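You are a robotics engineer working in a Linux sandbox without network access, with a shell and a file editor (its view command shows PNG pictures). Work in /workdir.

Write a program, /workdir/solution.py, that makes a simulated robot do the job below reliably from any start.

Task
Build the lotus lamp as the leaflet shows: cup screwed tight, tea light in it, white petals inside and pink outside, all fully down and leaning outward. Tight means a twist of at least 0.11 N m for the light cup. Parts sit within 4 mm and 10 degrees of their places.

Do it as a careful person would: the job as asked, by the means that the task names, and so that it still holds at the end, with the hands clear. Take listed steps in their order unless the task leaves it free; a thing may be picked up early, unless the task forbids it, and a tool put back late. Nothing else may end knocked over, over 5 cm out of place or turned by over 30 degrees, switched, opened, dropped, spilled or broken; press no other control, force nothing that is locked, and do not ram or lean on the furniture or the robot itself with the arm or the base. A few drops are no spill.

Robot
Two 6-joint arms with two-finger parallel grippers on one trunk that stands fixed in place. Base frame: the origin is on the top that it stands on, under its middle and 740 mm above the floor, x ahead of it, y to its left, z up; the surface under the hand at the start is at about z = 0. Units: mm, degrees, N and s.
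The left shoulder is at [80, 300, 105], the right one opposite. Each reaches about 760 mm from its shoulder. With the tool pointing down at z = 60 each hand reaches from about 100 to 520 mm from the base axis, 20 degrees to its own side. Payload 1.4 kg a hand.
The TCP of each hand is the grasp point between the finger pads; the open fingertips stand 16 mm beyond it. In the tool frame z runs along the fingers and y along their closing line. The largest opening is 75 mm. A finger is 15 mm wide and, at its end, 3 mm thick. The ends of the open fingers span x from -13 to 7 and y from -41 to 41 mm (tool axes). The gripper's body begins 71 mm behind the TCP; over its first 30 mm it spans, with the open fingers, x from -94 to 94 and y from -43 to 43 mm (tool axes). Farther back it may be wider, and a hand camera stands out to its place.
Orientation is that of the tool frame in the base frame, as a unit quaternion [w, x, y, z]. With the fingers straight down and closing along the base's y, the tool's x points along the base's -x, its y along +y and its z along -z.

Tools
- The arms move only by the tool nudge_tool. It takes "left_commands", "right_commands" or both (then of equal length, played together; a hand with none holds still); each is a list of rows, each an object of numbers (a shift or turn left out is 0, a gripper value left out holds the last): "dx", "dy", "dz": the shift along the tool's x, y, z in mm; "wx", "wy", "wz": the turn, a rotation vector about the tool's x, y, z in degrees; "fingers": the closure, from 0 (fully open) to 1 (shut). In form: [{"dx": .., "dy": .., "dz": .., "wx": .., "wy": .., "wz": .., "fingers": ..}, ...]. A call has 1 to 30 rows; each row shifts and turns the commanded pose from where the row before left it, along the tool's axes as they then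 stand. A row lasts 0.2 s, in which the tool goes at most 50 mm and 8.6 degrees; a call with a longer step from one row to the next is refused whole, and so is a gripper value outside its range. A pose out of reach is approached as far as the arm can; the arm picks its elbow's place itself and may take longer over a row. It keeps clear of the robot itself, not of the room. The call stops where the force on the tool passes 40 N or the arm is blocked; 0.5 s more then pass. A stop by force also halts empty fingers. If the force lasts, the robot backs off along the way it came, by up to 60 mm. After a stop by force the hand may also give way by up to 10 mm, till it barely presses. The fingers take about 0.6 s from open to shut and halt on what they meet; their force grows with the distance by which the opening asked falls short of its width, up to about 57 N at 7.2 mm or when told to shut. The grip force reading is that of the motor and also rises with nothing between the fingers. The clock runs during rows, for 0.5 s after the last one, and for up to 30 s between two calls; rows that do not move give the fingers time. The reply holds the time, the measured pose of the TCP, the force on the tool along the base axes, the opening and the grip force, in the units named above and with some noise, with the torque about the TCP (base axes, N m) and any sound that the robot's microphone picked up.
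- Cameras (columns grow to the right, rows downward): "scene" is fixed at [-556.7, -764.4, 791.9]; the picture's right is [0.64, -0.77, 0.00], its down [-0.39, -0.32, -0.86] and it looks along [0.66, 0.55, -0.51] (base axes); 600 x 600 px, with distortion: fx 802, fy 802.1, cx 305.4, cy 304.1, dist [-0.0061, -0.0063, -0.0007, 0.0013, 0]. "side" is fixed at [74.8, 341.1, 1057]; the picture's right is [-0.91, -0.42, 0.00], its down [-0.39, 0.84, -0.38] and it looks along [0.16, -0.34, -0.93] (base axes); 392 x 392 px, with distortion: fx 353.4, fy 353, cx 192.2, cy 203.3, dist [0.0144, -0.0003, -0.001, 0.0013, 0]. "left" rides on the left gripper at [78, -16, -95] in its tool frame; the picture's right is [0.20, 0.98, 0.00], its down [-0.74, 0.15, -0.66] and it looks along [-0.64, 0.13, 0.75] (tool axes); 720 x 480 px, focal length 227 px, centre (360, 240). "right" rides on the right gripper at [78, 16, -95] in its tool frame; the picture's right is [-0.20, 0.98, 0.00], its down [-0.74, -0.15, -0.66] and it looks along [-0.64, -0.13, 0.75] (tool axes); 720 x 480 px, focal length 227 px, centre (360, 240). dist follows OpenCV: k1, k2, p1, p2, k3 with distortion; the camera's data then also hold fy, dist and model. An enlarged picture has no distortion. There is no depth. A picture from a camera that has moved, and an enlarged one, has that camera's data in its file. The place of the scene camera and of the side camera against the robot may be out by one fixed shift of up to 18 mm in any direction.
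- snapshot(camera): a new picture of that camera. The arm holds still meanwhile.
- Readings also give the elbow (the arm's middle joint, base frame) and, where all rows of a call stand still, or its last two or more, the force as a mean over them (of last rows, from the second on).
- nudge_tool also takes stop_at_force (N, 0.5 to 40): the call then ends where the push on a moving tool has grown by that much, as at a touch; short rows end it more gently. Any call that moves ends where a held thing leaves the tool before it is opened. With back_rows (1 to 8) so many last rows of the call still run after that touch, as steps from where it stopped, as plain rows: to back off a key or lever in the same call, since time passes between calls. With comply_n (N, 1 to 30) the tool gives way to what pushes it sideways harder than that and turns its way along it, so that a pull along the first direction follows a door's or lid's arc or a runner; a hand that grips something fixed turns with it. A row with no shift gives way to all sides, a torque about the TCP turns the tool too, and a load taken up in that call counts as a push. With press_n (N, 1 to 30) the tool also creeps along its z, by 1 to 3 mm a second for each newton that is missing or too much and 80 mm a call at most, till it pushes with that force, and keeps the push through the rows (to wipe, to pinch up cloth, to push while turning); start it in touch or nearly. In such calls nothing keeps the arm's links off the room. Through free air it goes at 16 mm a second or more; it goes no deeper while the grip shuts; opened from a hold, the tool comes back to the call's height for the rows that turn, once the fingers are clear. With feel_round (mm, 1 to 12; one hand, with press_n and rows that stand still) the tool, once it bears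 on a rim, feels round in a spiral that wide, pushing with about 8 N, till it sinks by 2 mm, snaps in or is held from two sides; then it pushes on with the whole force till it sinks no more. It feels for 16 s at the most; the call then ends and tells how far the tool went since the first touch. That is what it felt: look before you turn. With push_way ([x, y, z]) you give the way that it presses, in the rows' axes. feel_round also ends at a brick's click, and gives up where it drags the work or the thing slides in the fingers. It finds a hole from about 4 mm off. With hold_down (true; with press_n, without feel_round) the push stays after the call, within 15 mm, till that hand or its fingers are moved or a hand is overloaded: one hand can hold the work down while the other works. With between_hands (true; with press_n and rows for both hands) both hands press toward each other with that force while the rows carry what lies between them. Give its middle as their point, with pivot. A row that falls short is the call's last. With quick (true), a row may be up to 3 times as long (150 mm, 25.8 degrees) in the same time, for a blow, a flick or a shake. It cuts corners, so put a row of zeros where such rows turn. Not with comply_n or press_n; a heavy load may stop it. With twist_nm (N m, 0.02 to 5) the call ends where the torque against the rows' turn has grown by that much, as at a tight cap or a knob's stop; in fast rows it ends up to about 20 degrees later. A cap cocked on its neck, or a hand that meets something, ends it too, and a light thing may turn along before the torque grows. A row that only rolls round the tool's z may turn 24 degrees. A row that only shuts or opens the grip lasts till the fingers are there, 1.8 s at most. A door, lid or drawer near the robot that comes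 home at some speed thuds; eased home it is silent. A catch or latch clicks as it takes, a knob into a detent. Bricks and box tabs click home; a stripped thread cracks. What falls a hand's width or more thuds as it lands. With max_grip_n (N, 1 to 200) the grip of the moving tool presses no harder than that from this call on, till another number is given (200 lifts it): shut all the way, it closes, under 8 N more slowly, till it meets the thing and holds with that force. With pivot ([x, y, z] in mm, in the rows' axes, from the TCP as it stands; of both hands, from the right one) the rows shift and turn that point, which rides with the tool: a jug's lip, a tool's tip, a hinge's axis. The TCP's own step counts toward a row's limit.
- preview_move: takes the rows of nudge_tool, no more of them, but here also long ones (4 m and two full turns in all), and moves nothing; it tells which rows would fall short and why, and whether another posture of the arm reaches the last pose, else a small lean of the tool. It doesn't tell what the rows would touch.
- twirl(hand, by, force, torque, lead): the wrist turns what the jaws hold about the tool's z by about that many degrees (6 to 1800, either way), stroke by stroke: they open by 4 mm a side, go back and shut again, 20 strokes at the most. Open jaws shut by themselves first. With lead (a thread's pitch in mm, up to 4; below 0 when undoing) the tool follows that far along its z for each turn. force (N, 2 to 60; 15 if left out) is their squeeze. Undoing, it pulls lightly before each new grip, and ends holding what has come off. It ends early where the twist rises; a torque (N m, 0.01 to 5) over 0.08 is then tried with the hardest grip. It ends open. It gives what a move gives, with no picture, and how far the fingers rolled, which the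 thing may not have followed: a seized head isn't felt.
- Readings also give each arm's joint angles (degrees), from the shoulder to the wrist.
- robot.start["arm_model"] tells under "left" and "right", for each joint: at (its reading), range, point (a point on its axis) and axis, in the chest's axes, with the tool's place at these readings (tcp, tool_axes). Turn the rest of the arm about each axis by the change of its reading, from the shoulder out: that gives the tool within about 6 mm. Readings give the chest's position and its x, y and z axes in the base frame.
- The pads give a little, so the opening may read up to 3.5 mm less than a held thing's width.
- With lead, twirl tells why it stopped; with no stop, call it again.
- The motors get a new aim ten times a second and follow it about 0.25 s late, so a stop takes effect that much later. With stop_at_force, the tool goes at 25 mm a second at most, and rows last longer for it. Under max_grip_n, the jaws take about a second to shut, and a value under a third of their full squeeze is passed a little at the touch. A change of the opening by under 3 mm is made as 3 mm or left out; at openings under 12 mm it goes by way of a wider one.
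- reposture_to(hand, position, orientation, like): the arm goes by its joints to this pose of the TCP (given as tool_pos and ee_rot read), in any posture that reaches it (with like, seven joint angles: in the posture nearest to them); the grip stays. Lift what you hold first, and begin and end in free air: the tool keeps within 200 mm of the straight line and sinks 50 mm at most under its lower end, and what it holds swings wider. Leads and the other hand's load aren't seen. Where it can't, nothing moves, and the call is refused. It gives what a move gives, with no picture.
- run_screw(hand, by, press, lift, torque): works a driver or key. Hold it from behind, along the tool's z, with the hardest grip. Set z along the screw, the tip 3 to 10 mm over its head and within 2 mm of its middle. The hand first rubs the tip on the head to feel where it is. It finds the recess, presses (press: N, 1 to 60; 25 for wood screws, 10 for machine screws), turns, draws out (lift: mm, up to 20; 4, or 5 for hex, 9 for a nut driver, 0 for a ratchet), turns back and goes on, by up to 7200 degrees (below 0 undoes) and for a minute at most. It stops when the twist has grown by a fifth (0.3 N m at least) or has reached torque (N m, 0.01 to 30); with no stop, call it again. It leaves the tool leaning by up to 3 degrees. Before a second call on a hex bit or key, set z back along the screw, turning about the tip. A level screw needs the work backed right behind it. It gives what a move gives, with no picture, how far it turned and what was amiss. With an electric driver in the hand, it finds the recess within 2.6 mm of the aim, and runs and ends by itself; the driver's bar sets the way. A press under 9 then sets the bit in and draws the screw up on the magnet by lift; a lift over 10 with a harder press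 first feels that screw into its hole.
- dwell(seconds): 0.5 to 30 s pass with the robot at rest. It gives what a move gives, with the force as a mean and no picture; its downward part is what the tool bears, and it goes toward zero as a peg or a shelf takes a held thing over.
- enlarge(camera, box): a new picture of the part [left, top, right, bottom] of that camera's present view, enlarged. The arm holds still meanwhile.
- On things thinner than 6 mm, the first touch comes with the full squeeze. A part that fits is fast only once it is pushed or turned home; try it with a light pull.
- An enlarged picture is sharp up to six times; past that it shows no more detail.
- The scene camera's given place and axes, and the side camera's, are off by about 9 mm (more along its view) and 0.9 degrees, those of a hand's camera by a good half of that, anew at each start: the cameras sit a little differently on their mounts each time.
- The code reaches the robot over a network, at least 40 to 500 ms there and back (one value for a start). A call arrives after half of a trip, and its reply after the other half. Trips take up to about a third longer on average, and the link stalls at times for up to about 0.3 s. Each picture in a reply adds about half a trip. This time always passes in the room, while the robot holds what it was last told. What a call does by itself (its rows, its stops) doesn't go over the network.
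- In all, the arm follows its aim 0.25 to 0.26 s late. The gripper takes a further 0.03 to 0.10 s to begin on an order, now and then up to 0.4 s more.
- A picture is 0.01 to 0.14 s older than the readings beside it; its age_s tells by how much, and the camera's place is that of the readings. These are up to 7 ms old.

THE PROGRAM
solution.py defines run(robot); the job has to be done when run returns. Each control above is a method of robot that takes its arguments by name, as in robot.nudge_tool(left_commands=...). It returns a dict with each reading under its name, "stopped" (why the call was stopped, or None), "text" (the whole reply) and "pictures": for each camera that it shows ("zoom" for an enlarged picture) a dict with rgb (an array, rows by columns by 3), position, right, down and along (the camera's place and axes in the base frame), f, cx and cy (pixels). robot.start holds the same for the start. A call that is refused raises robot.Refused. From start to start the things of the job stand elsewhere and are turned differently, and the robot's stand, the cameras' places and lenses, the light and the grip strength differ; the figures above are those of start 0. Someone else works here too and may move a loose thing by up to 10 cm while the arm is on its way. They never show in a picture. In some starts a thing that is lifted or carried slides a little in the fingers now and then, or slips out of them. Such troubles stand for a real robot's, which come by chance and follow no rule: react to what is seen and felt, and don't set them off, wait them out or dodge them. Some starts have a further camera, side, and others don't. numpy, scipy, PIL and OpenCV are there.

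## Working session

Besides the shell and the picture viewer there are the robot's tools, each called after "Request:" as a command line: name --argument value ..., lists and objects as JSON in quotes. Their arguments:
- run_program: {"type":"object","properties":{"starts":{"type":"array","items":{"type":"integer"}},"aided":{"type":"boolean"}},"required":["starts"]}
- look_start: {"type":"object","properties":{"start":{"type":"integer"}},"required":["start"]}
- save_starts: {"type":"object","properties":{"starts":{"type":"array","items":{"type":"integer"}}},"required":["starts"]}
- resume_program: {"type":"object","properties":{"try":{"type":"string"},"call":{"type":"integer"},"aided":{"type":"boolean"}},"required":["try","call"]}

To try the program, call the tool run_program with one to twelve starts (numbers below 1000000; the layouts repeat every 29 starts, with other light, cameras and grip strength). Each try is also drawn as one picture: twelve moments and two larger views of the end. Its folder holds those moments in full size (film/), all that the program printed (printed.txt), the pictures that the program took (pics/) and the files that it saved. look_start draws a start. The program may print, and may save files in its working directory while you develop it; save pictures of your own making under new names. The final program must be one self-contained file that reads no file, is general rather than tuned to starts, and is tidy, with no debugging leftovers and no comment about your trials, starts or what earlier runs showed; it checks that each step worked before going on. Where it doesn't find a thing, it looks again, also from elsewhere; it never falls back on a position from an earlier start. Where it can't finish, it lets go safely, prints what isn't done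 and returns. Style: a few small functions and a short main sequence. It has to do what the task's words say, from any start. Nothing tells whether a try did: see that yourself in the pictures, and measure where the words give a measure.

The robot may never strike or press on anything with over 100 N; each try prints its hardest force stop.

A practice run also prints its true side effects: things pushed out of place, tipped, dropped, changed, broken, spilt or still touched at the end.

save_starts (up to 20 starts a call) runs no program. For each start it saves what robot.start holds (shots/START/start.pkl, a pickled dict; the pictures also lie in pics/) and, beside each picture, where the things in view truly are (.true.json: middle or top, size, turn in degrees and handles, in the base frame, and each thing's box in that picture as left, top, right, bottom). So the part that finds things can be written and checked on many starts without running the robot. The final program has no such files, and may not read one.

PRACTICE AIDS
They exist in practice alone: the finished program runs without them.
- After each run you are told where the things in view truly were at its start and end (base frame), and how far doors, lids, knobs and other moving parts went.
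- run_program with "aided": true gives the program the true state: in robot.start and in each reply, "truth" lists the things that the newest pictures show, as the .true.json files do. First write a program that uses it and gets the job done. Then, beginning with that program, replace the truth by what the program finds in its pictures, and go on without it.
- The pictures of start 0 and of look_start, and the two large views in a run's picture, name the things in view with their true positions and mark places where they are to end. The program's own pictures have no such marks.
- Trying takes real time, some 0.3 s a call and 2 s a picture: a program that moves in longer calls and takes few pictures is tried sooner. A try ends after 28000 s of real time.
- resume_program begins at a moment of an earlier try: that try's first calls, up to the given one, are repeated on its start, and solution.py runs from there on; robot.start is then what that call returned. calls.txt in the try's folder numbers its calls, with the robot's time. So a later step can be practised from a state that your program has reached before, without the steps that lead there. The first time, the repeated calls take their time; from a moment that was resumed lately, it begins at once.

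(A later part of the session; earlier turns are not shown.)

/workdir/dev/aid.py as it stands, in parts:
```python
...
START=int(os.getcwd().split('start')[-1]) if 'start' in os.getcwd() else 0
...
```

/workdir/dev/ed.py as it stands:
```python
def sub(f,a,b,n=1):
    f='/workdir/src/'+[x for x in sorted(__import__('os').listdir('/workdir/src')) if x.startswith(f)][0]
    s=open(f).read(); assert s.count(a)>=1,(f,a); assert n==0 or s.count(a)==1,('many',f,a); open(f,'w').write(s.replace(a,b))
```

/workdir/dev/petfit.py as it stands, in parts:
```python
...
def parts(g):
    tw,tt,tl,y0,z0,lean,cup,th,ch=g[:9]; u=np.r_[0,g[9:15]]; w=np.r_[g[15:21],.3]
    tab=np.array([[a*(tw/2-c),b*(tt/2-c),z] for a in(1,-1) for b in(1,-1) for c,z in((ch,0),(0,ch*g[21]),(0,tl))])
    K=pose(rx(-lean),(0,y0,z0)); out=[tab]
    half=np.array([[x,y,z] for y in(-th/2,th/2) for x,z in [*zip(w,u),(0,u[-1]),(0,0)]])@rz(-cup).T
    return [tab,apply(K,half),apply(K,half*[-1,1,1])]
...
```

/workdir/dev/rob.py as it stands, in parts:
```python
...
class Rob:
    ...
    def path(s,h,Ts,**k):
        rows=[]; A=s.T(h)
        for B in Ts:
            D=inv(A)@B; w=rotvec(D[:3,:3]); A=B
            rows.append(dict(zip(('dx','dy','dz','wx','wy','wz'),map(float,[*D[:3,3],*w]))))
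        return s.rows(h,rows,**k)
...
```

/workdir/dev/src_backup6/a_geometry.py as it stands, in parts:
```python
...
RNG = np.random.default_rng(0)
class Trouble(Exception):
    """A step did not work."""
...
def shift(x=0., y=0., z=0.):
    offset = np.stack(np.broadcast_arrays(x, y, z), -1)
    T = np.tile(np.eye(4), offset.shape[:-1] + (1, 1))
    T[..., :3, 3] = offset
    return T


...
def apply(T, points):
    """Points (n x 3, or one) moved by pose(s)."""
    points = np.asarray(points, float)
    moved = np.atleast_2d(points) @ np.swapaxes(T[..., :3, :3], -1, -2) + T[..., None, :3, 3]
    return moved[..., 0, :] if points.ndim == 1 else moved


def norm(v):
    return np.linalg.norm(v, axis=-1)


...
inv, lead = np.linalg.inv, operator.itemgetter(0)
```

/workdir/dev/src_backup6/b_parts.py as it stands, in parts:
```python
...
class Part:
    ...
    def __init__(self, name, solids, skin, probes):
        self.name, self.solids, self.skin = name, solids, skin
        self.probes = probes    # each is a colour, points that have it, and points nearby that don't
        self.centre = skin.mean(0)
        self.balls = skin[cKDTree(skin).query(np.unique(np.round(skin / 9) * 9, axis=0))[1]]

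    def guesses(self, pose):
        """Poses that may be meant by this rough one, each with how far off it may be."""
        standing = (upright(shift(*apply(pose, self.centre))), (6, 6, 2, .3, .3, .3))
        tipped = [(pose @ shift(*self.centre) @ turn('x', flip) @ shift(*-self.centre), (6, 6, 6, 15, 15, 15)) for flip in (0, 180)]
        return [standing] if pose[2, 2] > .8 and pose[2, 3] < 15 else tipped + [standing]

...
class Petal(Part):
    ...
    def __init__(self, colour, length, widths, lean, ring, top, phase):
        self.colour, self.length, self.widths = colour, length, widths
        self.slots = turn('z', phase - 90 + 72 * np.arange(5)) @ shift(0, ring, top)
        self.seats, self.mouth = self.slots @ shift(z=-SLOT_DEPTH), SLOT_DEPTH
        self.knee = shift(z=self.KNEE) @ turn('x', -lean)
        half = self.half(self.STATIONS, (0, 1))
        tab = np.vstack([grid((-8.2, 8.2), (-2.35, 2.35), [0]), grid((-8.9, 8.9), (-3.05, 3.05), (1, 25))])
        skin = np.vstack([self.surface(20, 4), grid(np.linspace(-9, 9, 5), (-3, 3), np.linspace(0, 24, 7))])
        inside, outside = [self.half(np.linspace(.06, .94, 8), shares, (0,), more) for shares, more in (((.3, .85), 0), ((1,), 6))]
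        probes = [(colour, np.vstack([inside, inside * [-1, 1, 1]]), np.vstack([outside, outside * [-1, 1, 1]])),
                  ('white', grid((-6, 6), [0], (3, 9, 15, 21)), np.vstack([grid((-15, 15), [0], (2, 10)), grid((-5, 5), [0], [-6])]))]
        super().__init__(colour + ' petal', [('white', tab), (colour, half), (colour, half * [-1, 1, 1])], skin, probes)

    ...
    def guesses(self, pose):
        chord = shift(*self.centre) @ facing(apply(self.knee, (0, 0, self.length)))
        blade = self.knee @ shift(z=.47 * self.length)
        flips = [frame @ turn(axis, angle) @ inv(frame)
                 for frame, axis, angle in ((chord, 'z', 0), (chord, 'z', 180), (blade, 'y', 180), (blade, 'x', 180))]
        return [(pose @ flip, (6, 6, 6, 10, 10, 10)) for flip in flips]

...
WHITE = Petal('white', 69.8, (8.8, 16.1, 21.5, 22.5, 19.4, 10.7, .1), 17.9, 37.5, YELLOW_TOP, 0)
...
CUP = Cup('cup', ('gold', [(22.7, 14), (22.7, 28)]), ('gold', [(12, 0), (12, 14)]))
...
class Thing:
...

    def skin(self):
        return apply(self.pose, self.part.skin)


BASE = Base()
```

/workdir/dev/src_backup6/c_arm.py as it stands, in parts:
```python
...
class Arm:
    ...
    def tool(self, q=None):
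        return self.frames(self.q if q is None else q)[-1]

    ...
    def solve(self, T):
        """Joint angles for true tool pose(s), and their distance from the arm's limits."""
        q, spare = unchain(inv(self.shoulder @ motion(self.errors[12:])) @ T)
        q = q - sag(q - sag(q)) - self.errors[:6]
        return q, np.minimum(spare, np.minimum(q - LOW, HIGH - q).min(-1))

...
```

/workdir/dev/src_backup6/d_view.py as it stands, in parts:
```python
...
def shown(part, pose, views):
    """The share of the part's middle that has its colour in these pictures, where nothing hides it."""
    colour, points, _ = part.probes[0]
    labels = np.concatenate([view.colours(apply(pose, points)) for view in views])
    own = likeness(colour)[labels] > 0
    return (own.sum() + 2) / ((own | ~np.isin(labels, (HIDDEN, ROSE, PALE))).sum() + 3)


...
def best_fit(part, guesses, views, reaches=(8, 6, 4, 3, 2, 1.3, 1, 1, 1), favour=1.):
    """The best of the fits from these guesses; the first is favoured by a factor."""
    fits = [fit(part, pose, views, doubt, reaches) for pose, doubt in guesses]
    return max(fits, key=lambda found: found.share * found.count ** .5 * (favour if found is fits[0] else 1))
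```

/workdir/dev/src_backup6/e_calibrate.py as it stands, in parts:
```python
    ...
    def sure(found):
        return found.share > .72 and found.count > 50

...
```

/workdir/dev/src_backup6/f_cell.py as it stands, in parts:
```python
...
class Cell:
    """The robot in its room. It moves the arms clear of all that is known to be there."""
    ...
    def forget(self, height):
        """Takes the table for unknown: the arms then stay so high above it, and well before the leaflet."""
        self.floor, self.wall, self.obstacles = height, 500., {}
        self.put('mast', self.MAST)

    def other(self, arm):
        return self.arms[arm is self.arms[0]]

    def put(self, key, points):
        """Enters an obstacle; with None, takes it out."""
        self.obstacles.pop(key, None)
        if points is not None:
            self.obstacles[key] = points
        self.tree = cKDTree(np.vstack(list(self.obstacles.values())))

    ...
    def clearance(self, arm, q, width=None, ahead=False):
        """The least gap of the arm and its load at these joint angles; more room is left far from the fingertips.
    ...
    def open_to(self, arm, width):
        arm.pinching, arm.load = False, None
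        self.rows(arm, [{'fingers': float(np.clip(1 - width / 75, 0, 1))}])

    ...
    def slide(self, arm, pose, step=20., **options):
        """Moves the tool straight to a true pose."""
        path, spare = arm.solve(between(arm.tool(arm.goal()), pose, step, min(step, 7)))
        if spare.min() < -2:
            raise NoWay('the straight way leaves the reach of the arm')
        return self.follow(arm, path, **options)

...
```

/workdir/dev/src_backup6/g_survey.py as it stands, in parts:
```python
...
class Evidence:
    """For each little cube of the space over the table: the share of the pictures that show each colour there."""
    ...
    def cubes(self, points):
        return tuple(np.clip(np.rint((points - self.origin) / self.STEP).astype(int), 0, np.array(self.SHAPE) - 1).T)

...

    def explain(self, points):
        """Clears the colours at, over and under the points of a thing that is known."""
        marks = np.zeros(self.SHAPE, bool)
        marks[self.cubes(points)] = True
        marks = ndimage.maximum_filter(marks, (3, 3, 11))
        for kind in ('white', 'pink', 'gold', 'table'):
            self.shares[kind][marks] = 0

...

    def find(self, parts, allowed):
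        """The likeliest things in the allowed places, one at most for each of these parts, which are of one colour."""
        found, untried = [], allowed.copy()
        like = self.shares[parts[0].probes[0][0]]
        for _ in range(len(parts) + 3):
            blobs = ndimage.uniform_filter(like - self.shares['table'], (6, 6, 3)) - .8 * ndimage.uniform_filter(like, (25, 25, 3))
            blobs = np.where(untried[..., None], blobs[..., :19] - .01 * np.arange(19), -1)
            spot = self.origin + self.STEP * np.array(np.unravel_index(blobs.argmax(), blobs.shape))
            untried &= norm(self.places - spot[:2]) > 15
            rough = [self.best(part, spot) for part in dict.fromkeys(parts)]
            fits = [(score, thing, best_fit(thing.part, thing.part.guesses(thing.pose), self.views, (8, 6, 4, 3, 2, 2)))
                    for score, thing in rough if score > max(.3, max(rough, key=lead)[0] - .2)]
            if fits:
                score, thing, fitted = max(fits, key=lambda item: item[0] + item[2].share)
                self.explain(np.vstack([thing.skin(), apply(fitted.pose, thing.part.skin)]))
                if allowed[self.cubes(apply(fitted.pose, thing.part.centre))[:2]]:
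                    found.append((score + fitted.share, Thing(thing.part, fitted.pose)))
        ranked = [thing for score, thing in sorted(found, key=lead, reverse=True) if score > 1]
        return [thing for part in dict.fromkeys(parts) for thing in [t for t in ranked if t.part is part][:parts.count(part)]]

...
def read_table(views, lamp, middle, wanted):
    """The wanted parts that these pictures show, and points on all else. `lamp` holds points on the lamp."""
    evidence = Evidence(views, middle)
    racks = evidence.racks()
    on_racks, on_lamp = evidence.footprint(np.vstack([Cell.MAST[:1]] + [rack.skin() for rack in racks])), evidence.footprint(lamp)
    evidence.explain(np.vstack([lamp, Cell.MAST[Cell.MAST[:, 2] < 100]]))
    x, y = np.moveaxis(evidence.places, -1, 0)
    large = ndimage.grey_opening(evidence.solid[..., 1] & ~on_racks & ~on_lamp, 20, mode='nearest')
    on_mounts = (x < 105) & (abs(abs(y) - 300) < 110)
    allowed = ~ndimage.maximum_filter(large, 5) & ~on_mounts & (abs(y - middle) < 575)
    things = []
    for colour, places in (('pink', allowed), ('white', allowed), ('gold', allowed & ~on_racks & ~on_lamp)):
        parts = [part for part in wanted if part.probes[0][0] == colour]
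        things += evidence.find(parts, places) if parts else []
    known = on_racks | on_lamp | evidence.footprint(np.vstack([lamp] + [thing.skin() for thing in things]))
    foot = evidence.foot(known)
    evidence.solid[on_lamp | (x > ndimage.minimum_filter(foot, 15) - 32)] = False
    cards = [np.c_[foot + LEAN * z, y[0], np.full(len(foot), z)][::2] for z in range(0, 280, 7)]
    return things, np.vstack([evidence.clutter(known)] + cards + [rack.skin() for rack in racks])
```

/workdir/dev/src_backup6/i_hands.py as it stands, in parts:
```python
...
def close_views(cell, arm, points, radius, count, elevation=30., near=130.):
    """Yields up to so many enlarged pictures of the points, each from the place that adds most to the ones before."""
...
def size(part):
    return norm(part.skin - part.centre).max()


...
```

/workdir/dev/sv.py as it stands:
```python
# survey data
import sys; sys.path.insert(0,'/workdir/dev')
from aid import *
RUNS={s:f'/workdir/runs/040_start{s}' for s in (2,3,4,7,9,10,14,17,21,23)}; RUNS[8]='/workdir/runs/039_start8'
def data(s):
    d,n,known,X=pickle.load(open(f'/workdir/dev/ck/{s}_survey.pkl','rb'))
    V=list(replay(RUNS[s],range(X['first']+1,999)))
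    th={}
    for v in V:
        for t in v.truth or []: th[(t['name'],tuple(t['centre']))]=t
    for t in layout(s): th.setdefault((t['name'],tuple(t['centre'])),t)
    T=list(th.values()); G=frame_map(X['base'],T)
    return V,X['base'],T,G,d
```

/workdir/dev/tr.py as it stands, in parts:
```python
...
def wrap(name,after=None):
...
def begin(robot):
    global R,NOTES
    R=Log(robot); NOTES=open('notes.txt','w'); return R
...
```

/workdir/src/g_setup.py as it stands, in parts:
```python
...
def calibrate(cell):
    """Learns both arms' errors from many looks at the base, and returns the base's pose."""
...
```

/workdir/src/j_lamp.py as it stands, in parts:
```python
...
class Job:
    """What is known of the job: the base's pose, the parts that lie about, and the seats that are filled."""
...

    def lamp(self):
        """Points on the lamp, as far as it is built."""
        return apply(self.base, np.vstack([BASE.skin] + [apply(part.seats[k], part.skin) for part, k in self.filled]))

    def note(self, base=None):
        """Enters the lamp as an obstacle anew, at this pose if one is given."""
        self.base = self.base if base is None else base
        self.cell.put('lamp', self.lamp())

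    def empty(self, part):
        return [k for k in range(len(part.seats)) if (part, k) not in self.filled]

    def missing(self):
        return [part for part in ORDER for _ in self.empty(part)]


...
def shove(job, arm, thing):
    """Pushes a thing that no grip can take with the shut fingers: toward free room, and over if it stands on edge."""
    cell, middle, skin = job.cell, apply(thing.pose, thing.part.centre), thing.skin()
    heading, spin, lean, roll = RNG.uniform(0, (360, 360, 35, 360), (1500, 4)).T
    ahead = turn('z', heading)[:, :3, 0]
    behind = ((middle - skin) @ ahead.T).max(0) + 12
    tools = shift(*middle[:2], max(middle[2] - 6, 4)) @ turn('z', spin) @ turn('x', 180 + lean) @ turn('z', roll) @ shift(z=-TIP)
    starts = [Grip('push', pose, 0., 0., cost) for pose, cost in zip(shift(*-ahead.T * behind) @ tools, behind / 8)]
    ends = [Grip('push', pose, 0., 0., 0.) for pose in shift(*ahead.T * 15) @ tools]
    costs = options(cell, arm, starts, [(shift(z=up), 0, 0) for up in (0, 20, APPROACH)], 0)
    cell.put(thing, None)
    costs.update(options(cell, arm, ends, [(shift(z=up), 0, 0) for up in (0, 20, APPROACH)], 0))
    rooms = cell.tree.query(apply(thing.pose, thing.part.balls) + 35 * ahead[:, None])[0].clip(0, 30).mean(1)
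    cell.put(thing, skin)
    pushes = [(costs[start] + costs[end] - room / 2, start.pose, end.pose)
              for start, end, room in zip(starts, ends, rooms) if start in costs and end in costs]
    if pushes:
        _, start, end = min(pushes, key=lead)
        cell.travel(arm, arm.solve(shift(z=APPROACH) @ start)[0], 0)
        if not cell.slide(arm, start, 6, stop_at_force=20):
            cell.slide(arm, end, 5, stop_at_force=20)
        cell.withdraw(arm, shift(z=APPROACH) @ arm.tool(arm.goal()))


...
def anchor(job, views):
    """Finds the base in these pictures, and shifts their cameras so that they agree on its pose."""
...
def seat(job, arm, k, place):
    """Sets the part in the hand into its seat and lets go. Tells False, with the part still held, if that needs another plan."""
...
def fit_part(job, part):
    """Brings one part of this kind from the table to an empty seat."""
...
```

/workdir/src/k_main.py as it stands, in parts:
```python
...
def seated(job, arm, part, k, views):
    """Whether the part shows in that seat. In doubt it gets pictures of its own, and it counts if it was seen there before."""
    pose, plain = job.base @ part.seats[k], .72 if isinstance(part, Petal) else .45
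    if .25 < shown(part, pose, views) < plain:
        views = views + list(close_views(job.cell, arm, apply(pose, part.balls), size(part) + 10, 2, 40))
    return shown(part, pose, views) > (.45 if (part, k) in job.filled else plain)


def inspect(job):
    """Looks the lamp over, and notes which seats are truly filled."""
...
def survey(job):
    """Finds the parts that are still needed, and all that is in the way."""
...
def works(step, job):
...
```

```bash
cd /workdir; awk '$4=="snapshot"{printf "%s(%s) ", $1,$2}' runs/049_start138/calls.txt | cut -c1-1200; echo; ls runs/049_start138/pics | head -8
cat > solution.py <<'E'
import sys; sys.path.insert(0,'/workdir/dev'); import tr
from aid import *
M=tr.M
def run(robot):
    tr.LIMIT[0]=1e9
    st=dict(robot.start); st['pictures']={h:dict(rgb=cv2.imread(f'/workdir/runs/049_start138/pics/000_{h}.png')[...,::-1].copy()) for h in('left','right')}
    R=tr.begin(robot); R.start=st
    tr.wrap('shove')
    job=M.Job(R); job.cell.forget(135.); job.tight=True
    job.note(M.calibrate(job.cell))
    for _ in range(4):
        try:
            job.cell.forget(135.); M.inspect(job); M.survey(job)
            M.fit_part(job,WHITE); break
        except Trouble as e: print(e)
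        M.works(M.clear_hands,job)
    M.works(M.clear_hands,job)
E
```

```text
3(4.9) 42(87.6) 44(89.3) 46(91.8) 48(98.1) 50(100.1) 52(102.2) 54(104.7) 58(114.7) 60(117.4) 62(119.8) 64(121.5) 66(124.2) 68(126.2) 70(132.1) 420(883.0) 422(884.9) 424(887.3) 426(889.9) 428(897.0) 430(899.4) 432(902.6) 436(912.5) 438(914.7) 440(916.5) 442(918.6) 444(920.7) 446(923.2) 448(926.7) 491(1033.3) 493(1034.8) 495(1039.4) 497(1041.5) 499(1044.4) 501(1046.3) 503(1048.5) 507(1056.2) 509(1058.5) 511(1061.2) 513(1066.6) 515(1068.1) 517(1070.8) 519(1072.5) 562(1173.5) 564(1176.2) 566(1177.8) 568(1183.5) 570(1186.2) 572(1188.4) 574(1190.3) 578(1197.7) 580(1199.4) 582(1202.1) 584(1204.6) 587(1214.1) 589(1216.0) 591(1218.5) 634(1321.8) 636(1324.0) 638(1326.7) 640(1332.0) 642(1334.5) 644(1336.4) 646(1339.2) 650(1347.9) 652(1349.8) 654(1352.1) 656(1354.0) 658(1356.3) 660(1358.0) 662(1364.0) 705(1461.1) 707(1463.8) 709(1466.5) 711(1470.4) 713(1476.3) 715(1477.8) 717(1479.9) 721(1489.5) 723(1492.4) 725(1494.2) 727(1496.6) 729(1498.1) 731(1504.5) 733(1508.1) 777(1607.2) 779(1609.7) 781(1611.4) 783(1613.7) 785(1619.0) 787(1620.5) 789(1623.0) 793(1632.3) 795(1635.5) 797(1637.4) 799(1639.3) 801(1642.0) 803(1644.2) 805(1650.9) 848(1741.1) 850(1743.3) 852(1745.0) 854(1750.0) 856(1751.8) 858

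000_left.json
000_left.png
000_right.json
000_right.png
000_scene.json
000_scene.png
000_side.json
000_side.png
```

Request:
resume_program --try "049_start138" --call 504 --aided true

```text
start 138: the program ran to its end; ended at 1526 s after 231 calls; force stops 0; side effects: none; picture: runs/050_start138/film.png
truly, at the start (base frame, mm): lotus base middle [403.0, -9.0, 32.0], turned -84.0 degrees; lotus petal middle [335.0, 378.0, 4.0], turned -114.0 degrees; lotus petal middle [308.0, 225.0, 48.0], turned -90.0 degrees; lotus petal middle [489.0, 184.0, 4.0], turned 10.0 degrees; lotus petal middle [548.0, 325.0, 4.0], turned -120.0 degrees; lotus petal middle [198.0, 293.0, 4.0], turned -99.0 degrees; lotus petal middle [142.0, 122.0, 11.0], turned 40.0 degrees; lotus petal middle [483.0, -222.0, 11.0], turned -3.0 degrees; lotus petal middle [84.0, -127.0, 11.0], turned -75.0 degrees; lotus petal middle [363.0, -380.0, 13.0], turned -75.0 degrees; lotus petal middle [307.0, -395.0, 13.0], turned 109.0 degrees; battery tea light middle [212.0, -3.0, 23.0], turned -30.0 degrees; light cup middle [137.0, -20.0, 14.0], turned -141.0 degrees; petal rack middle [338.0, -244.0, 14.0], turned -96.0 degrees; petal rack middle [347.0, 225.0, 14.0], turned -90.0 degrees; tail feather middle [407.0, -457.0, 10.0], turned -2.0 degrees
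truly, at the end (base frame, mm): lotus base middle [404.0, -8.0, 32.0], turned -86.0 degrees; lotus petal middle [335.0, 378.0, 4.0], turned -114.0 degrees; lotus petal middle [308.0, 225.0, 48.0], turned -90.0 degrees; lotus petal middle [489.0, 184.0, 4.0], turned 10.0 degrees; lotus petal middle [548.0, 325.0, 4.0], turned -120.0 degrees; lotus petal middle [198.0, 293.0, 4.0], turned -99.0 degrees; lotus petal middle [441.0, 23.0, 79.0], turned -50.0 degrees; lotus petal middle [445.0, -35.0, 79.0], turned -122.0 degrees; lotus petal middle [391.0, -55.0, 79.0], turned 166.0 degrees; lotus petal middle [386.0, 37.0, 79.0], turned 22.0 degrees; lotus petal middle [355.0, -12.0, 79.0], turned 94.0 degrees; battery tea light middle [404.0, -9.0, 92.0], turned -61.0 degrees; light cup middle [404.0, -8.0, 67.0], turned 144.0 degrees; tail feather middle [260.0, -459.0, 10.0], turned 3.0 degrees; tail feather middle [335.0, -457.0, 10.0], turned 1.0 degrees; tail feather middle [407.0, -457.0, 10.0], turned -2.0 degrees
no loose white petal is to be seen
no white petal can be picked up as it lies
```

```bash
cd /workdir/runs/050_start138; cut -c1-220 notes.txt; grep -n -A14 "== shove" log.txt | cut -c1-260
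```

```text
#0 t0 calibrate
#38 t1132 inspect
#46 t1147   shown tea light 0.77 [0.77, 0.81, 0.71]
#46 t1147   shown tea light 0.77 [0.77, 0.81, 0.71]
#46 t1147   shown white petal 0.96 [0.91, 0.94, 0.97]
#46 t1147   shown white petal 0.96 [0.91, 0.94, 0.97]
#46 t1147   shown white petal 0.92 [0.94, 0.94, 0.83]
#46 t1147   shown white petal 0.92 [0.94, 0.94, 0.83]
#46 t1147   shown white petal 0.92 [0.91, 0.91, 0.89]
#46 t1147   shown white petal 0.92 [0.91, 0.91, 0.89]
#46 t1147   shown white petal 0.02 [0.06, 0.06, 0.06]
#46 t1147   shown white petal 0.02 [0.06, 0.06, 0.06]
#46 t1147   shown white petal 0.97 [0.94, 0.97, 0.94]
#46 t1147   shown white petal 0.97 [0.94, 0.97, 0.94]
#46 t1147   shown pink petal 0.04 [0.1, 0.14, 0.08]
#46 t1147   shown pink petal 0.04 [0.1, 0.14, 0.08]
#46 t1147   shown pink petal 0.03 [0.13, 0.06, 0.07]
#46 t1147   shown pink petal 0.03 [0.13, 0.06, 0.07]
#46 t1147   shown pink petal 0.02 [0.06, 0.07, 0.06]
#46 t1147   shown pink petal 0.02 [0.06, 0.07, 0.06]
#46 t1147   shown pink petal 0.02 [0.06, 0.06, 0.06]
#46 t1147   shown pink petal 0.02 [0.06, 0.06, 0.06]
#46 t1147   shown pink petal 0.04 [0.1, 0.07, 0.22]
#46 t1147   shown pink petal 0.04 [0.1, 0.07, 0.22]
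#46 t1147   filled [('c', 0), ('t', 0), ('w', 0), ('w', 1), ('w', 2), ('w', 4)]
#46 t1147 survey
#80 t1205   base [403.  -5. -32.] ['pink petal@[336, 380, 11]', 'pink petal@[490, 187, 11]', 'pink petal@[549, 326, 12]', 'pink petal@[198, 295, 11]', 'pink petal@[303, 227, 53]']
#80 t1205 fit_part white petal
#80 t1205 !!!! fit_part no loose white petal is to be seen ['fit_part:246', 'fetch:120']
#80 t1205 clear_hands
#81 t1220 inspect
#90 t1245   shown tea light 0.76 [0.74, 0.74, 0.77]
#90 t1245   shown tea light 0.76 [0.74, 0.74, 0.77]
#90 t1245   shown white petal 0.91 [0.91, 0.81, 0.94]
#90 t1245   shown white petal 0.91 [0.91, 0.81, 0.94]
#90 t1245   shown white petal 0.91 [0.89, 0.86, 0.94]
#90 t1245   shown white petal 0.91 [0.89, 0.86, 0.94]
#90 t1245   shown white petal 0.96 [0.94, 0.97, 0.91]
#90 t1245   shown white petal 0.96 [0.94, 0.97, 0.91]
#90 t1245   shown white petal 0.03 [0.06, 0.09, 0.06]
#90 t1245   shown white petal 0.03 [0.06, 0.09, 0.06]
#90 t1245   shown white petal 0.96 [0.97, 0.94, 0.91]
#90 t1245   shown white petal 0.96 [0.97, 0.94, 0.91]
#90 t1245   shown pink petal 0.03 [0.11, 0.13, 0.06]
#90 t1245   shown pink petal 0.03 [0.11, 0.13, 0.06]
#90 t1245   shown pink petal 0.08 [0.26, 0.06, 0.07]
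#90 t1245   shown pink petal 0.08 [0.26, 0.06, 0.07]
#90 t1245   shown pink petal 0.02 [0.06, 0.06, 0.06]
#90 t1245   shown pink petal 0.02 [0.06, 0.06, 0.06]
#90 t1245   shown pink petal 0.02 [0.06, 0.06, 0.06]
#90 t1245   shown pink petal 0.02 [0.06, 0.06, 0.06]
#90 t1245   shown pink petal 0.03 [0.09, 0.25, 0.06]
#90 t1245   shown pink petal 0.03 [0.09, 0.25, 0.06]
#90 t1245   filled [('c', 0), ('t', 0), ('w', 0), ('w', 1), ('w', 2), ('w', 4)]
#90 t1245 survey
#124 t1302   base [403.  -5. -32.] ['pink petal@[335, 380, 12]', 'pink petal@[549, 327, 12]', 'pink petal@[489, 187, 11]', 'pink petal@[198, 295, 11]', 'pink petal@[302, 227, 54]', 'white petal@[299, -380, 21]']
#124 t1302 fit_part white petal
#124 t1302 remeasure right white petal@[299, -380, 21]
#128 t1322   best_fit white petal [126, 128] share 0.99 n 215 moved 0.2/0
#128 t1322 remeasure right white petal@[299, -380, 22]
#132 t1330   best_fit white petal [130, 132] share 1.00 n 231 moved 0.7/0
#132 t1330 shove right white petal@[299, -379, 21]
#137 t1344 !!!! fit_part no white petal can be picked up as it lies ['fit_part:246', 'fetch:139']
#137 t1344 clear_hands
#138 t1347 inspect
#146 t1361   shown tea light 0.74 [0.81, 0.68, 0.71]
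#146 t1361   shown tea light 0.74 [0.81, 0.68, 0.71]
#146 t1361   shown white petal 0.95 [0.91, 0.97, 0.91]
#146 t1361   shown white petal 0.95 [0.91, 0.97, 0.91]
#146 t1361   shown white petal 0.91 [0.91, 0.91, 0.86]
#146 t1361   shown white petal 0.91 [0.91, 0.91, 0.86]
#146 t1361   shown white petal 0.95 [0.97, 0.93, 0.89]
#146 t1361   shown white petal 0.95 [0.97, 0.93, 0.89]
#146 t1361   shown white petal 0.02 [0.06, 0.06, 0.06]
#146 t1361   shown white petal 0.02 [0.06, 0.06, 0.06]
#146 t1361   shown white petal 0.94 [0.91, 0.94, 0.91]
#146 t1361   shown white petal 0.94 [0.91, 0.94, 0.91]
#146 t1361   shown pink petal 0.05 [0.09, 0.06, 0.17]
#146 t1361   shown pink petal 0.05 [0.09, 0.06, 0.17]
#146 t1361   shown pink petal 0.09 [0.09, 0.07, 0.27]
#146 t1361   shown pink petal 0.09 [0.09, 0.07, 0.27]
#146 t1361   shown pink petal 0.02 [0.06, 0.06, 0.06]
#146 t1361   shown pink petal 0.02 [0.06, 0.06, 0.06]
#146 t1361   shown pink petal 0.02 [0.06, 0.06, 0.07]
#146 t1361   shown pink petal 0.02 [0.06, 0.06, 0.07]
#146 t1361   shown pink petal 0.03 [0.08, 0.07, 0.11]
#146 t1361   shown pink petal 0.03 [0.08, 0.07, 0.11]
#146 t1361   filled [('c', 0), ('t', 0), ('w', 0), ('w', 1), ('w', 2), ('w', 4)]
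#146 t1361 survey
#181 t1417   base [404.  -6. -32.] ['pink petal@[198, 295, 10]', 'pink petal@[548, 326, 11]', 'pink petal@[336, 380, 10]', 'pink petal@[489, 187, 11]', 'pink petal@[303, 227, 53]', 'white petal@[287, -365, 9]']
#181 t1417 fit_part white petal
#181 t1417 remeasure right white petal@[287, -365, 9]
#185 t1438   best_fit white petal [183, 185] share 1.00 n 206 moved 1.7/12
#185 t1438 seize right white petal tab
#192 t1449   width 17.4 of 18.0 slid [ 1.6 -0.   0.  -0.   0.6  0. ]
#193 t1450 hand_over right blade
#198 t1462   best_fit white petal [196, 198] share 0.96 n 100 moved 5.0/1
#198 t1462 seize left white petal blade
#201 t1471   shown white petal 0.67 [0.67]
#206 t1477   width 42.9 of 44.8 slid [-1.8 -0.   0.6  0.  -0.1 -0. ]
#208 t1480 seat left 3
#212 t1491 sight_load left
#217 t1500   best_fit white petal [213, 215, 217] share 0.91 n 172 moved 1.8/0
#217 t1500   seen [ 0.4  1.1 29.1  0.7  0.2  0.2] believed [-0.2  0.5 27.6  0.5  0.   0.1] true centre - seen [-0.2  0.5 -0.8] tilt 0
#224 t1512   sink True (1.2 1.1 21.4) (-0.1 -1.0 23.4) (0.8 -0.6 20.8) (-0.8 1.4 22.4) |(-0.6 0.3 14.6)F2 |(-0.5 0.4 9.6)F1 |(0.1 -0.9 0.3)F6
#228 t1515   shown white petal 0.94 [0.94, 0.91]
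#228 t1515 clear_hands
398:== shove right white petal@[299, -379, 21]
399-#133 t=1334.9 nudge_tool right n=1  [299.6, -424.7, 83.8] F [-0.1, -0.8, 0.2] M [0.01, -0.01, 0.03] w 0.0 18.1 
400-#134 t=1336.8 nudge_tool right n=5  [340.4, -388.6, 76.2] F [-3.8, 0.1, -1.5] M [0.03, 0.03, 0.03] w 0.0 17.8 
401-    lag [0.83 0.73 0.03] [ 0.19 -0.32  0.49] q [-12.   8. 106.  59.   5. -21.]
402-#135 t=1339.3 nudge_tool right n=8 {'stop_at_force': 20} [338.4, -387.7, 31.3] F [-0.3, -1.2, 1.4] M [0.03, 0.0, 0.01] w 0.0 18.1 
403-    lag [-0.84  1.67  0.25] [ 0.18 -0.23  0.37] q [-12.  11. 114.  49.   5. -21.]
404-#136 t=1342.4 nudge_tool right n=12 {'stop_at_force': 20} [280.9, -378.7, 30.9] F [3.5, 0.5, -0.1] M [-0.02, 0.08, -0.04] w 0.0 18.1 
405-    lag [-1.32  0.86 -0.54] [ 0.26  0.24 -0.01] q [-12.  -1. 127.  48.   5. -22.]
406-#137 t=1344.2 nudge_tool right n=5  [282.6, -378.3, 75.4] F [-1.7, 0.5, -1.9] M [-0.01, -0.02, 0.01] w 0.0 18.1 
407-    lag [-0.    1.23 -1.18] [0.17 0.02 0.  ] q [-12.  -4. 119.  58.   5. -21.]
408-== !!!! fit_part no white petal can be picked up as it lies ['fit_part:246', 'fetch:139']
409-== clear_hands
410-#138 t=1346.6 nudge_tool right n=8  [245.2, -484.5, 234.8] F [-1.1, 0.0, -2.7] M [-0.02, 0.0, 0.01] w 0.0 18.4 
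411-    lag [ 1.16 -0.46  1.07] [-0.25  0.25  0.2 ] q [-45. -25. 105.  60.   0.  -0.]
412-== inspect
```

```bash
cd /workdir/runs; grep -H "slipped" 04[3-7]*/notes.txt | cut -c1-230; echo; for f in 04[4-7]*/log.txt; do grep -H -B1 "left the tool" $f | cut -c1-250; done | head -60
```

```text
043_start100/notes.txt:#583 t983 !!!! sight_load the white petal slipped out of the fingers ['sight_load:160', 'close_views:27', 'travel:190', 'follow:29', 'follow:107', 'rows:113', 'command:99']
043_start104/notes.txt:#90 t177 !!!! lay_down the cup slipped out of the fingers ['lay_down:130', 'travel:190', 'follow:29', 'follow:107', 'rows:113', 'command:99']
043_start106/notes.txt:#236 t470 !!!! hand_over the white petal slipped out of the fingers ['hand_over:100', 'travel:190', 'follow:29', 'follow:107', 'rows:113', 'command:99']
045_start113/notes.txt:#662 t1191 !!!! hand_over the white petal slipped out of the fingers ['hand_over:100', 'travel:200', 'fo:72', 'follow:29', 'follow:107', 'rows:113', 'command:99']
045_start120/notes.txt:#685 t1350 !!!! hand_over the pink petal slipped out of the fingers ['hand_over:100', 'travel:200', 'fo:72', 'follow:29', 'follow:107', 'rows:113', 'command:99']
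045_start123/notes.txt:#706 t1236 !!!! hand_over the white petal slipped out of the fingers ['hand_over:106', 'let_go:93', 'withdraw:135', 'fo:72', 'follow:29', 'follow:107', 'rows:113', 'command:99']
047_start124/notes.txt:#401 t830 !!!! fit_part the white petal slipped out of the fingers ['fit_part:218', 'fetch:107', 'slide:128', 'fo:72', 'follow:29', 'follow:107', 'rows:113', 'command:99']

045_start112/log.txt-    lag [-1.32 -1.83 -1.01] [-0.38  0.06 -0.07] q [-57.  10. 117.  50.   5.  30.]
045_start112/log.txt:#471 t=962.8 nudge_tool left n=1 {'max_grip_n': 20.0} [215.4, 79.3, 20.1] F [0.4, -0.7, 0.1] M [0.0, 0.01, 0.04] w 17.0 16.0 STOP stopped in row 1 (left hand): the held thing left the tool; the commanded pose is now the measured 
045_start112/log.txt:    | stopped in row 1 (left hand): the held thing left the tool; the commanded pose is now the measured one
045_start113/log.txt-    lag [-3.54  0.36 -5.93] [-0.63 -0.59  0.28] q [ 46. -26. 107.  59.   1.   0.]
045_start113/log.txt:#662 t=1191.0 nudge_tool right n=23  [381.3, -28.5, 309.5] F [0.7, -0.8, -0.2] M [0.02, -0.04, -0.02] w 26.8 0.0 STOP stopped in row 23 (right hand): the held thing left the tool; the commanded pose is now the measured one
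045_start113/log.txt:    | heard: thud | stopped in row 23 (right hand): the held thing left the tool; the commanded pose is now the measured one
045_start120/log.txt-== hand_over left blade
045_start120/log.txt:#685 t=1350.1 nudge_tool left n=16  [501.6, 203.8, 75.7] F [1.0, 1.1, 0.1] M [-0.06, 0.0, 0.01] w 0.0 2.1 STOP stopped in row 3 (left hand): the held thing left the tool; the commanded pose is now the measured one
045_start120/log.txt:    | stopped in row 3 (left hand): the held thing left the tool; the commanded pose is now the measured one
045_start123/log.txt-==   width 43.0 of 46.5 slid [-1.7  0.   0.2  0.  -0.2  0. ]
045_start123/log.txt:#705 t=1234.0 nudge_tool right n=1  [339.3, -123.4, 256.8] F [-1.1, 0.1, 0.7] M [0.01, -0.04, -0.04] w 29.9 0.0 STOP stopped in row 1 (left hand): the held thing left the tool; the commanded pose is now the measured one
045_start123/log.txt:    | heard: thud | stopped in row 1 (left hand): the held thing left the tool; the commanded pose is now the measured one
047_start124/log.txt-==   width 43.7 of 45.0 slid [-0.7 -0.   0.6  0.   0.  -0. ]
047_start124/log.txt:#401 t=829.6 nudge_tool right n=3  [156.4, 194.0, 46.6] F [-0.7, 1.0, 0.0] M [-0.03, -0.03, -0.04] w 18.5 0.1 STOP stopped in row 3 (right hand): the held thing left the tool; the commanded pose is now the measured one
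047_start124/log.txt:    | stopped in row 3 (right hand): the held thing left the tool; the commanded pose is now the measured one
--
047_start124/log.txt-    lag [ 0.57 -0.71 -0.32] [-0.21  0.21  0.53] q [ 76.  37.  80.  35. -11. -13.]
047_start124/log.txt:#454 t=927.5 nudge_tool right n=1 {'max_grip_n': 20.0} [159.3, 195.3, 28.4] F [-0.2, -0.2, 2.5] M [0.01, -0.02, 0.01] w 0.0 8.2 STOP stopped in row 1 (right hand): the held thing left the tool; the commanded pose is now the measu
047_start124/log.txt:    | stopped in row 1 (right hand): the held thing left the tool; the commanded pose is now the measured one
```

```bash
cd /workdir/runs; grep -A22 "slipped" 043_start100/notes.txt | cut -c1-200 | head -40; grep -B8 -A2 "^#583 " 043_start100/log.txt | cut -c1-220; grep -A12 "slipped" 045_start113/notes.txt | cut -c1-250 | grep -v shown; grep -c . 049*/printed.txt
```

```text
#583 t983 !!!! sight_load the white petal slipped out of the fingers ['sight_load:160', 'close_views:27', 'travel:190', 'follow:29', 'follow:107', 'rows:113', 'command:99']
#583 t983 clear_hands
#586 t994 build
#586 t994 inspect
#594 t1008   shown tea light 0.71
#594 t1008   shown white petal 0.1
#594 t1008   shown white petal 0.61
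#594 t1008   shown white petal 0.03
#594 t1008   shown white petal 0.02
#594 t1008   shown white petal 0.12
#594 t1008   shown pink petal 0.03
#594 t1008   shown pink petal 0.02
#594 t1008   shown pink petal 0.02
#594 t1008   shown pink petal 0.04
#594 t1008   shown pink petal 0.03
#594 t1008   filled [('c', 0), ('t', 0)]
#594 t1008 survey
#628 t1063   base [427.  93. -17.] ['pink petal@[246, 147, 15]', 'pink petal@[519, 410, 15]', 'pink petal@[232, 461, 15]', 'pink petal@[145, 381, 15]', 'pink petal@[466, 326, 16]', 'white petal@[136, 
#628 t1063 fit_part white petal
#628 t1063 remeasure right white petal@[277, -256, 14]
#632 t1082   best_fit white petal [630, 632] share 0.93 n 208 moved 4.7/2
#632 t1082 seize right white petal tab
#639 t1094   width 17.0 of 18.0 slid [-0.3  0.   0.9  0.   0.3  0. ]
    fit white petal [579, 580] moved [  1.16  -0.75   2.01 -15.4   -6.35  -8.63] share 0.61 n 57 shifts [0.1 0.1]
    fit white petal [579, 580] moved [-2.99 -0.26 -2.95  9.44  4.1   6.55] share 0.69 n 68 shifts [0.2 0.1]
==   best_fit white petal [579, 580] share 0.69 n 68 moved 4.4/4
==   seen [-0.4 -3.5 14.6 -2.8 -1.7  2.1] believed [-0.4  2.2 17.2  0.8  0.   0.2] true centre - seen [-0.1  2.6  2.2] tilt 3
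#581 t=975.7 nudge_tool right n=4  [454.4, 122.2, 136.8] F [-0.2, -0.8, -0.7] M [-0.02, -0.02, -0.01] w 13.7 0.0 STOP stopped in row 4 (right hand): the held thing left the tool; the commanded pose is now the measured on
    | stopped in row 4 (right hand): the held thing left the tool; the commanded pose is now the measured one
    lag [1.24 0.82 2.63] [ 0.53 -0.16  0.03] q [ 44.  32.  74.  22. -18. -36.]
== sight_load right True
#583 t=983.2 nudge_tool left n=29  [406.7, 275.7, 211.3] F [2.2, 1.4, 1.6] M [0.01, 0.05, 0.02] w 44.7 0.1 
== !!!! sight_load the white petal slipped out of the fingers ['sight_load:160', 'close_views:27', 'travel:190', 'follow:29', 'follow:107', 'rows:113', 'command:99']
== clear_hands
#662 t1191 !!!! hand_over the white petal slipped out of the fingers ['hand_over:100', 'travel:200', 'fo:72', 'follow:29', 'follow:107', 'rows:113', 'command:99']
#662 t1191 clear_hands
#664 t1196 build
#664 t1196 inspect
049_start136/printed.txt:2
049_start137/printed.txt:4
049_start138/printed.txt:17
049_start139/printed.txt:1
049_start140/printed.txt:1
049_start141/printed.txt:1
049_start142/printed.txt:5
049_start143/printed.txt:2
049_start144/printed.txt:5
049_start145/printed.txt:1
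049_start146/printed.txt:1
049_start147/printed.txt:2
```

```bash
cd /workdir/dev; grep -n "read_table\|\.lamp()" *.py ../src/*.py | cut -c1-170; cat t15.py
```

```text
sol_v1.py:1180:def read_table(views, lamp, middle, wanted):
sol_v1.py:1478:        self.cell.put('lamp', self.lamp())
sol_v1.py:1764:    job.loose, rest = read_table(views, job.lamp(), cell.middle, job.missing())
t15.py:14:    things,rest=read_table(V,apply(base,BASE.skin),base[1,3],[CUP,LIGHT]+[WHITE]*5+[PINK]*5)
t40.py:17:    things,rest=read_table(V,apply(base,BASE.skin),base[1,3],[CUP,LIGHT]+[WHITE]*5+[PINK]*5)
../src/g_survey.py:147:def read_table(views, lamp, middle, wanted):
../src/j_lamp.py:24:        self.cell.put('lamp', self.lamp())
../src/k_main.py:33:    job.loose, rest = read_table(views, job.lamp(), cell.middle, job.missing())
from sv import *
def cmp(part,pose,T,G):
    c=[(t,G@truepose(t)[1]) for t in T if truepose(t)[0] is part]
    t,P=min(c,key=lambda x:norm(apply(x[1],part.centre)-apply(pose,part.centre)))
    ang=apart(P,pose)[1] if part in(WHITE,PINK) else np.degrees(np.arccos(pose[2,2]))
    d=norm(apply(P,part.centre)-apply(pose,part.centre))
    return f'{d:.0f}/{ang:.0f}' if d<40 else ','.join(map(str,apply(pose,part.centre).astype(int)))
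if __name__=='__main__':
  ims=[]
  for s in map(int,sys.argv[1:]):
    V,base,T,G,d=data(s); SNAP[0]=False
    for v in V: v.slack=1.
    t=time.time()
    things,rest=read_table(V,apply(base,BASE.skin),base[1,3],[CUP,LIGHT]+[WHITE]*5+[PINK]*5)
    print(s,round(time.time()-t,1),len(rest),len(things),' '.join(th.part.name[0]+cmp(th.part,th.pose,T,G) for th in things))
    if os.environ.get("SAVE"): pickle.dump((base,things,rest),open(f"/workdir/dev/ck/world{s}.pkl","wb"))
    im=np.zeros((400,640,3),np.uint8)
    def dots(P,c=None):
        for p in P[np.argsort(P[:,2])]:
            if p[2]<60 or c: cv2.circle(im,(int((base[1,3]+640-p[1])/2),int((800-p[0])/2)),1,c or (60+p[2]*6,60+p[2]*3,60),-1)
    dots(rest); dots(apply(base,BASE.skin),(0,200,0))
    for th in things: dots(th.skin(),{WHITE:(255,255,255),PINK:(160,80,255),CUP:(0,200,255),LIGHT:(255,255,0)}[th.part])
    cv2.putText(im,str(s),(5,395),0,1,(0,0,255),2); ims.append(im)
  tile(ims,3,600)
```

```bash
cd /workdir/dev; cat > /tmp/e.py <<'E'
from ed import sub
sub('g_survey','''    def explain(self, points):
        """Clears the colours at, over and under the points of a thing that is known."""''','''    def explain(self, points, colours=('white', 'pink', 'gold')):
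        """Clears these colours at, over and under the points of a thing that is known."""''')
sub('g_survey',"for kind in ('white', 'pink', 'gold', 'table'):","for kind in (*colours, 'table'):")
sub('g_survey','''    def find(self, parts, allowed):
        """The likeliest things in the allowed places, one at most for each of these parts, which are of one colour."""
        found, untried = [], allowed.copy()
        like = self.shares[parts[0].probes[0][0]]
''','''    def find(self, parts, allowed, built):
        """The likeliest things in the allowed places, but for those built in: one at most for each of these parts of one colour."""
        found, untried = [], allowed.copy()
        like = self.shares[parts[0].colour]
''')
sub('g_survey','''                if allowed[self.cubes(apply(fitted.pose, thing.part.centre))[:2]]:
                    found.append((score + fitted.share, Thing(thing.part, fitted.pose)))
''','''                thing.pose = fitted.pose
                if allowed[self.cubes(thing.middle())[:2]] and all(norm(thing.middle() - other.middle()) > 18 for other in built):
                    found.append((score + fitted.share, thing))
''')
sub('g_survey','''def read_table(views, lamp, middle, wanted):
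    """The wanted parts that these pictures show, and points on all else. `lamp` holds points on the lamp."""
    evidence = Evidence(views, middle)
    racks = evidence.racks()
''','''def read_table(views, base, built, wanted):
    """The wanted parts that these pictures show, and points on all else but the lamp: its base and the things built in."""
    middle, lamp = base[1, 3], np.vstack([apply(base, BASE.skin)] + [thing.skin() for thing in built])
    evidence = Evidence(views, middle)
    racks = evidence.racks()
''')
sub('g_survey','''    evidence.explain(np.vstack([lamp, Cell.MAST[Cell.MAST[:, 2] < 100]]))
''','''    evidence.explain(np.vstack([lamp[lamp[:, 2] < 20], Cell.MAST[Cell.MAST[:, 2] < 100]]))
    evidence.explain(lamp, ['gold'])
    for thing in built:
        evidence.explain(thing.skin(), [thing.part.colour])
''')
sub('g_survey','''        parts = [part for part in wanted if part.probes[0][0] == colour]
        things += evidence.find(parts, places) if parts else []
''','''        parts = [part for part in wanted if part.colour == colour]
        things += evidence.find(parts, places, built) if parts else []
''')
sub('b','''        self.centre = skin.mean(0)
''','''        self.colour, self.centre = probes[0][0], skin.mean(0)
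''')
sub('b','''        self.colour, self.length, self.widths = colour, length, widths
''','''        self.length, self.widths = length, widths
''')
sub('b','''    def skin(self):
        return apply(self.pose, self.part.skin)
''','''    def skin(self):
        return apply(self.pose, self.part.skin)

    def middle(self):
        return apply(self.pose, self.part.centre)
''')
sub('j','''    def lamp(self):
        """Points on the lamp, as far as it is built."""
        return apply(self.base, np.vstack([BASE.skin] + [apply(part.seats[k], part.skin) for part, k in self.filled]))
''','''    def built(self):
        return [Thing(part, self.base @ part.seats[k]) for part, k in self.filled]
''')
sub('j',"self.cell.put('lamp', self.lamp())","self.cell.put('lamp', np.vstack([apply(self.base, BASE.skin)] + [thing.skin() for thing in self.built()]))")
sub('j',"cell, middle, skin = job.cell, apply(thing.pose, thing.part.centre), thing.skin()","cell, middle, skin = job.cell, thing.middle(), thing.skin()")
sub('k','''    job.loose, rest = read_table(views, job.lamp(), cell.middle, job.missing())
''','''    job.loose, rest = read_table(views, job.base, job.built(), job.missing())
    if job.empty(CUP) and all(thing.part is not CUP for thing in job.loose):    # on the lamp, its colour would not show
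        job.loose.append(Thing(CUP, job.base @ CUP.seats[0] @ shift(*RNG.normal(0, 8, 2), 5)))
''')
sub('k','''    """Whether the part shows in that seat. In doubt it gets pictures of its own, and it counts if it was seen there before."""
    pose, plain = job.base @ part.seats[k], .72 if isinstance(part, Petal) else .45
    if .25 < shown(part, pose, views) < plain:
        views = views + list(close_views(job.cell, arm, apply(pose, part.balls), size(part) + 10, 2, 40))
    return shown(part, pose, views) > (.45 if (part, k) in job.filled else plain)
''','''    """Whether the part is in that seat. In doubt it gets pictures of its own, and one that was not set there is measured."""
    place, known = job.base @ part.seats[k], (part, k) in job.filled
    share = shown(part, place, views)
    if share < .25 or known and share > .65:
        return share > .65
    views = views + list(close_views(job.cell, arm, apply(place, part.balls), size(part) + 25, 2, 40))
    if known:
        return shown(part, place, views) > .45
    anchor(job, views)
    found = best_fit(part, part.guesses(job.base @ part.seats[k]), views)
    off = inv(job.base @ part.seats[k]) @ found.pose
    return sure(found) and norm(apply(off, part.centre) - part.centre) < 3 and off[2, 2] > np.cos(np.radians(8))
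''')
E
PYTHONPATH=. python3 /tmp/e.py; sed -i 's/read_table(V,apply(base,BASE.skin),base\[1,3\],/read_table(V,base,[],/' t15.py t40.py; cat t40.py; python3 t15.py 1 5 22
```

```text
from sv import *
import load as M
_b=M.best_fit; _e=Evidence.best; last={}
def best(s,part,near):
    r=_e(s,part,near); last[part]=r[0]; return r
Evidence.best=best
def bf(part,g,v,*a,**k):
    f=_b(part,g,v,*a,**k)
    if part is not RACK:
        d=min(norm(apply(G@truepose(t)[1],part.centre)-apply(f.pose,part.centre)) for t in T if truepose(t)[0] is part)
        out.append('%s%s %.2f+%.2f'%(part.name[0],'' if d<15 else '!',last[part],f.share))
    return f
M.best_fit=bf
for s in map(int,sys.argv[1:]):
    V,base,T,G,d=data(s); SNAP[0]=False; out=[]
    for v in V: v.slack=1.
    things,rest=read_table(V,base,[],[CUP,LIGHT]+[WHITE]*5+[PINK]*5)
    print(s,len(things),' | '.join(out),flush=True)Traceback (most recent call last):
  File "/workdir/dev/t15.py", line 11, in <module>
    V,base,T,G,d=data(s); SNAP[0]=False
                 ~~~~^^^
  File "/workdir/dev/sv.py", line 6, in data
    d,n,known,X=pickle.load(open(f'/workdir/dev/ck/{s}_survey.pkl','rb'))
                            ~~~~^^^^^^^^^^^^^^^^^^^^^^^^^^^^^^^^^^^^^^^^
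FileNotFoundError: [Errno 2] No such file or directory: '/workdir/dev/ck/1_survey.pkl'
```

```bash
cd /workdir/dev; ls ck | grep survey | tr '\n' ' '; L=$(ls ck | grep _survey | cut -d_ -f1 | head -6); python3 t15.py $L
```

```text
10_survey.pkl 14_survey.pkl 17_survey.pkl 21_survey.pkl 23_survey.pkl 2_survey.pkl 3_survey.pkl 4_survey.pkl 7_survey.pkl 8_survey.pkl 9_survey.pkl 10 18.4 36870 12 p1/2 p1/2 p1/1 p1/1 p1/0 t1/0 w2/3 w1/6 w2/3 w2/3 w2/4 c1/0
14 17.6 31735 12 p1/4 p1/2 p1/1 p1/2 p1/1 t1/0 w1/5 w1/2 w2/3 w2/4 w1/1 c2/0
17 16.7 31894 12 p1/3 p2/2 p2/12 p1/1 p2/1 t2/0 w3/4 w2/3 w2/3 w4/1 w1/2 c4/0
21 16.1 32501 12 p2/4 p2/7 p2/3 p3/2 p2/1 t2/0 w5/4 w3/2 w3/3 w3/3 w4/3 c3/0
23 17.2 32472 12 p1/2 p2/1 p1/1 p3/2 p2/5 t1/0 w2/3 w2/4 w2/3 w2/3 w2/1 c2/0
2 16.5 33384 12 p2/1 p1/1 p1/1 p2/2 p2/3 t1/0 w2/2 w1/1 w1/0 w2/3 w1/2 c1/0
```

```bash
cd /workdir/dev; cat > e_drop.py <<'E'
import sys; sys.path.insert(0,'/workdir/dev'); import tr
from aid import *
M=tr.M
PLAN=[{('c',1):2,('t',1):10,('w',4):4,('p',5):25},{('c',1):25,('w',2):25,('p',3):4},
      {('t',1):25,('w',5):8,('w',1):15,('p',4):15},{('c',1):8,('w',3):40,('p',5):8,('p',1):25}][START%4]
rng=np.random.default_rng(START); FAILS=[0]
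_sl=M.sight_load
def sight_load(job,arm):
    key=(arm.load.name[0],len(job.empty(arm.load)))
    if key in PLAN:
        d=PLAN.pop(key); cell=job.cell
        for k in range(200):
            a=rng.uniform(0,6.3); T=shift(d*np.cos(a),d*np.sin(a),rng.uniform(5,35)+k/5)@arm.tool(); q,sp=arm.solve(T)
            if sp>2 and cell.clearance(arm,q,arm.width+12)>2: break
        cell.slide(arm,T,6); tr.note('DROP',key,d,(inv(job.base)@arm.tool()@arm.hold)[:3,3].round())
        name=arm.load.name; cell.open_to(arm,arm.width+12); FAILS[0]=0
        raise Trouble('dropped '+name)
    return _sl(job,arm)
M.sight_load=sight_load
_sv=M.survey
def survey(job):
    FAILS[0]+=1
    if FAILS[0]>5: tr.note('gave up'); raise SystemExit
    _sv(job)
M.survey=survey
_fp=M.fit_part
def fit_part(job,part): _fp(job,part); FAILS[0]=0
M.fit_part=fit_part
tr.wrap('shove')
def run(robot):
    tr.LIMIT[0]=2800
    try: M.run(tr.begin(robot))
    except SystemExit: pass
E
cp e_drop.py ../solution.py; python3 -c "
import sys; sys.path.insert(0,'/workdir'); import solution"
```

```text
(no output)
```

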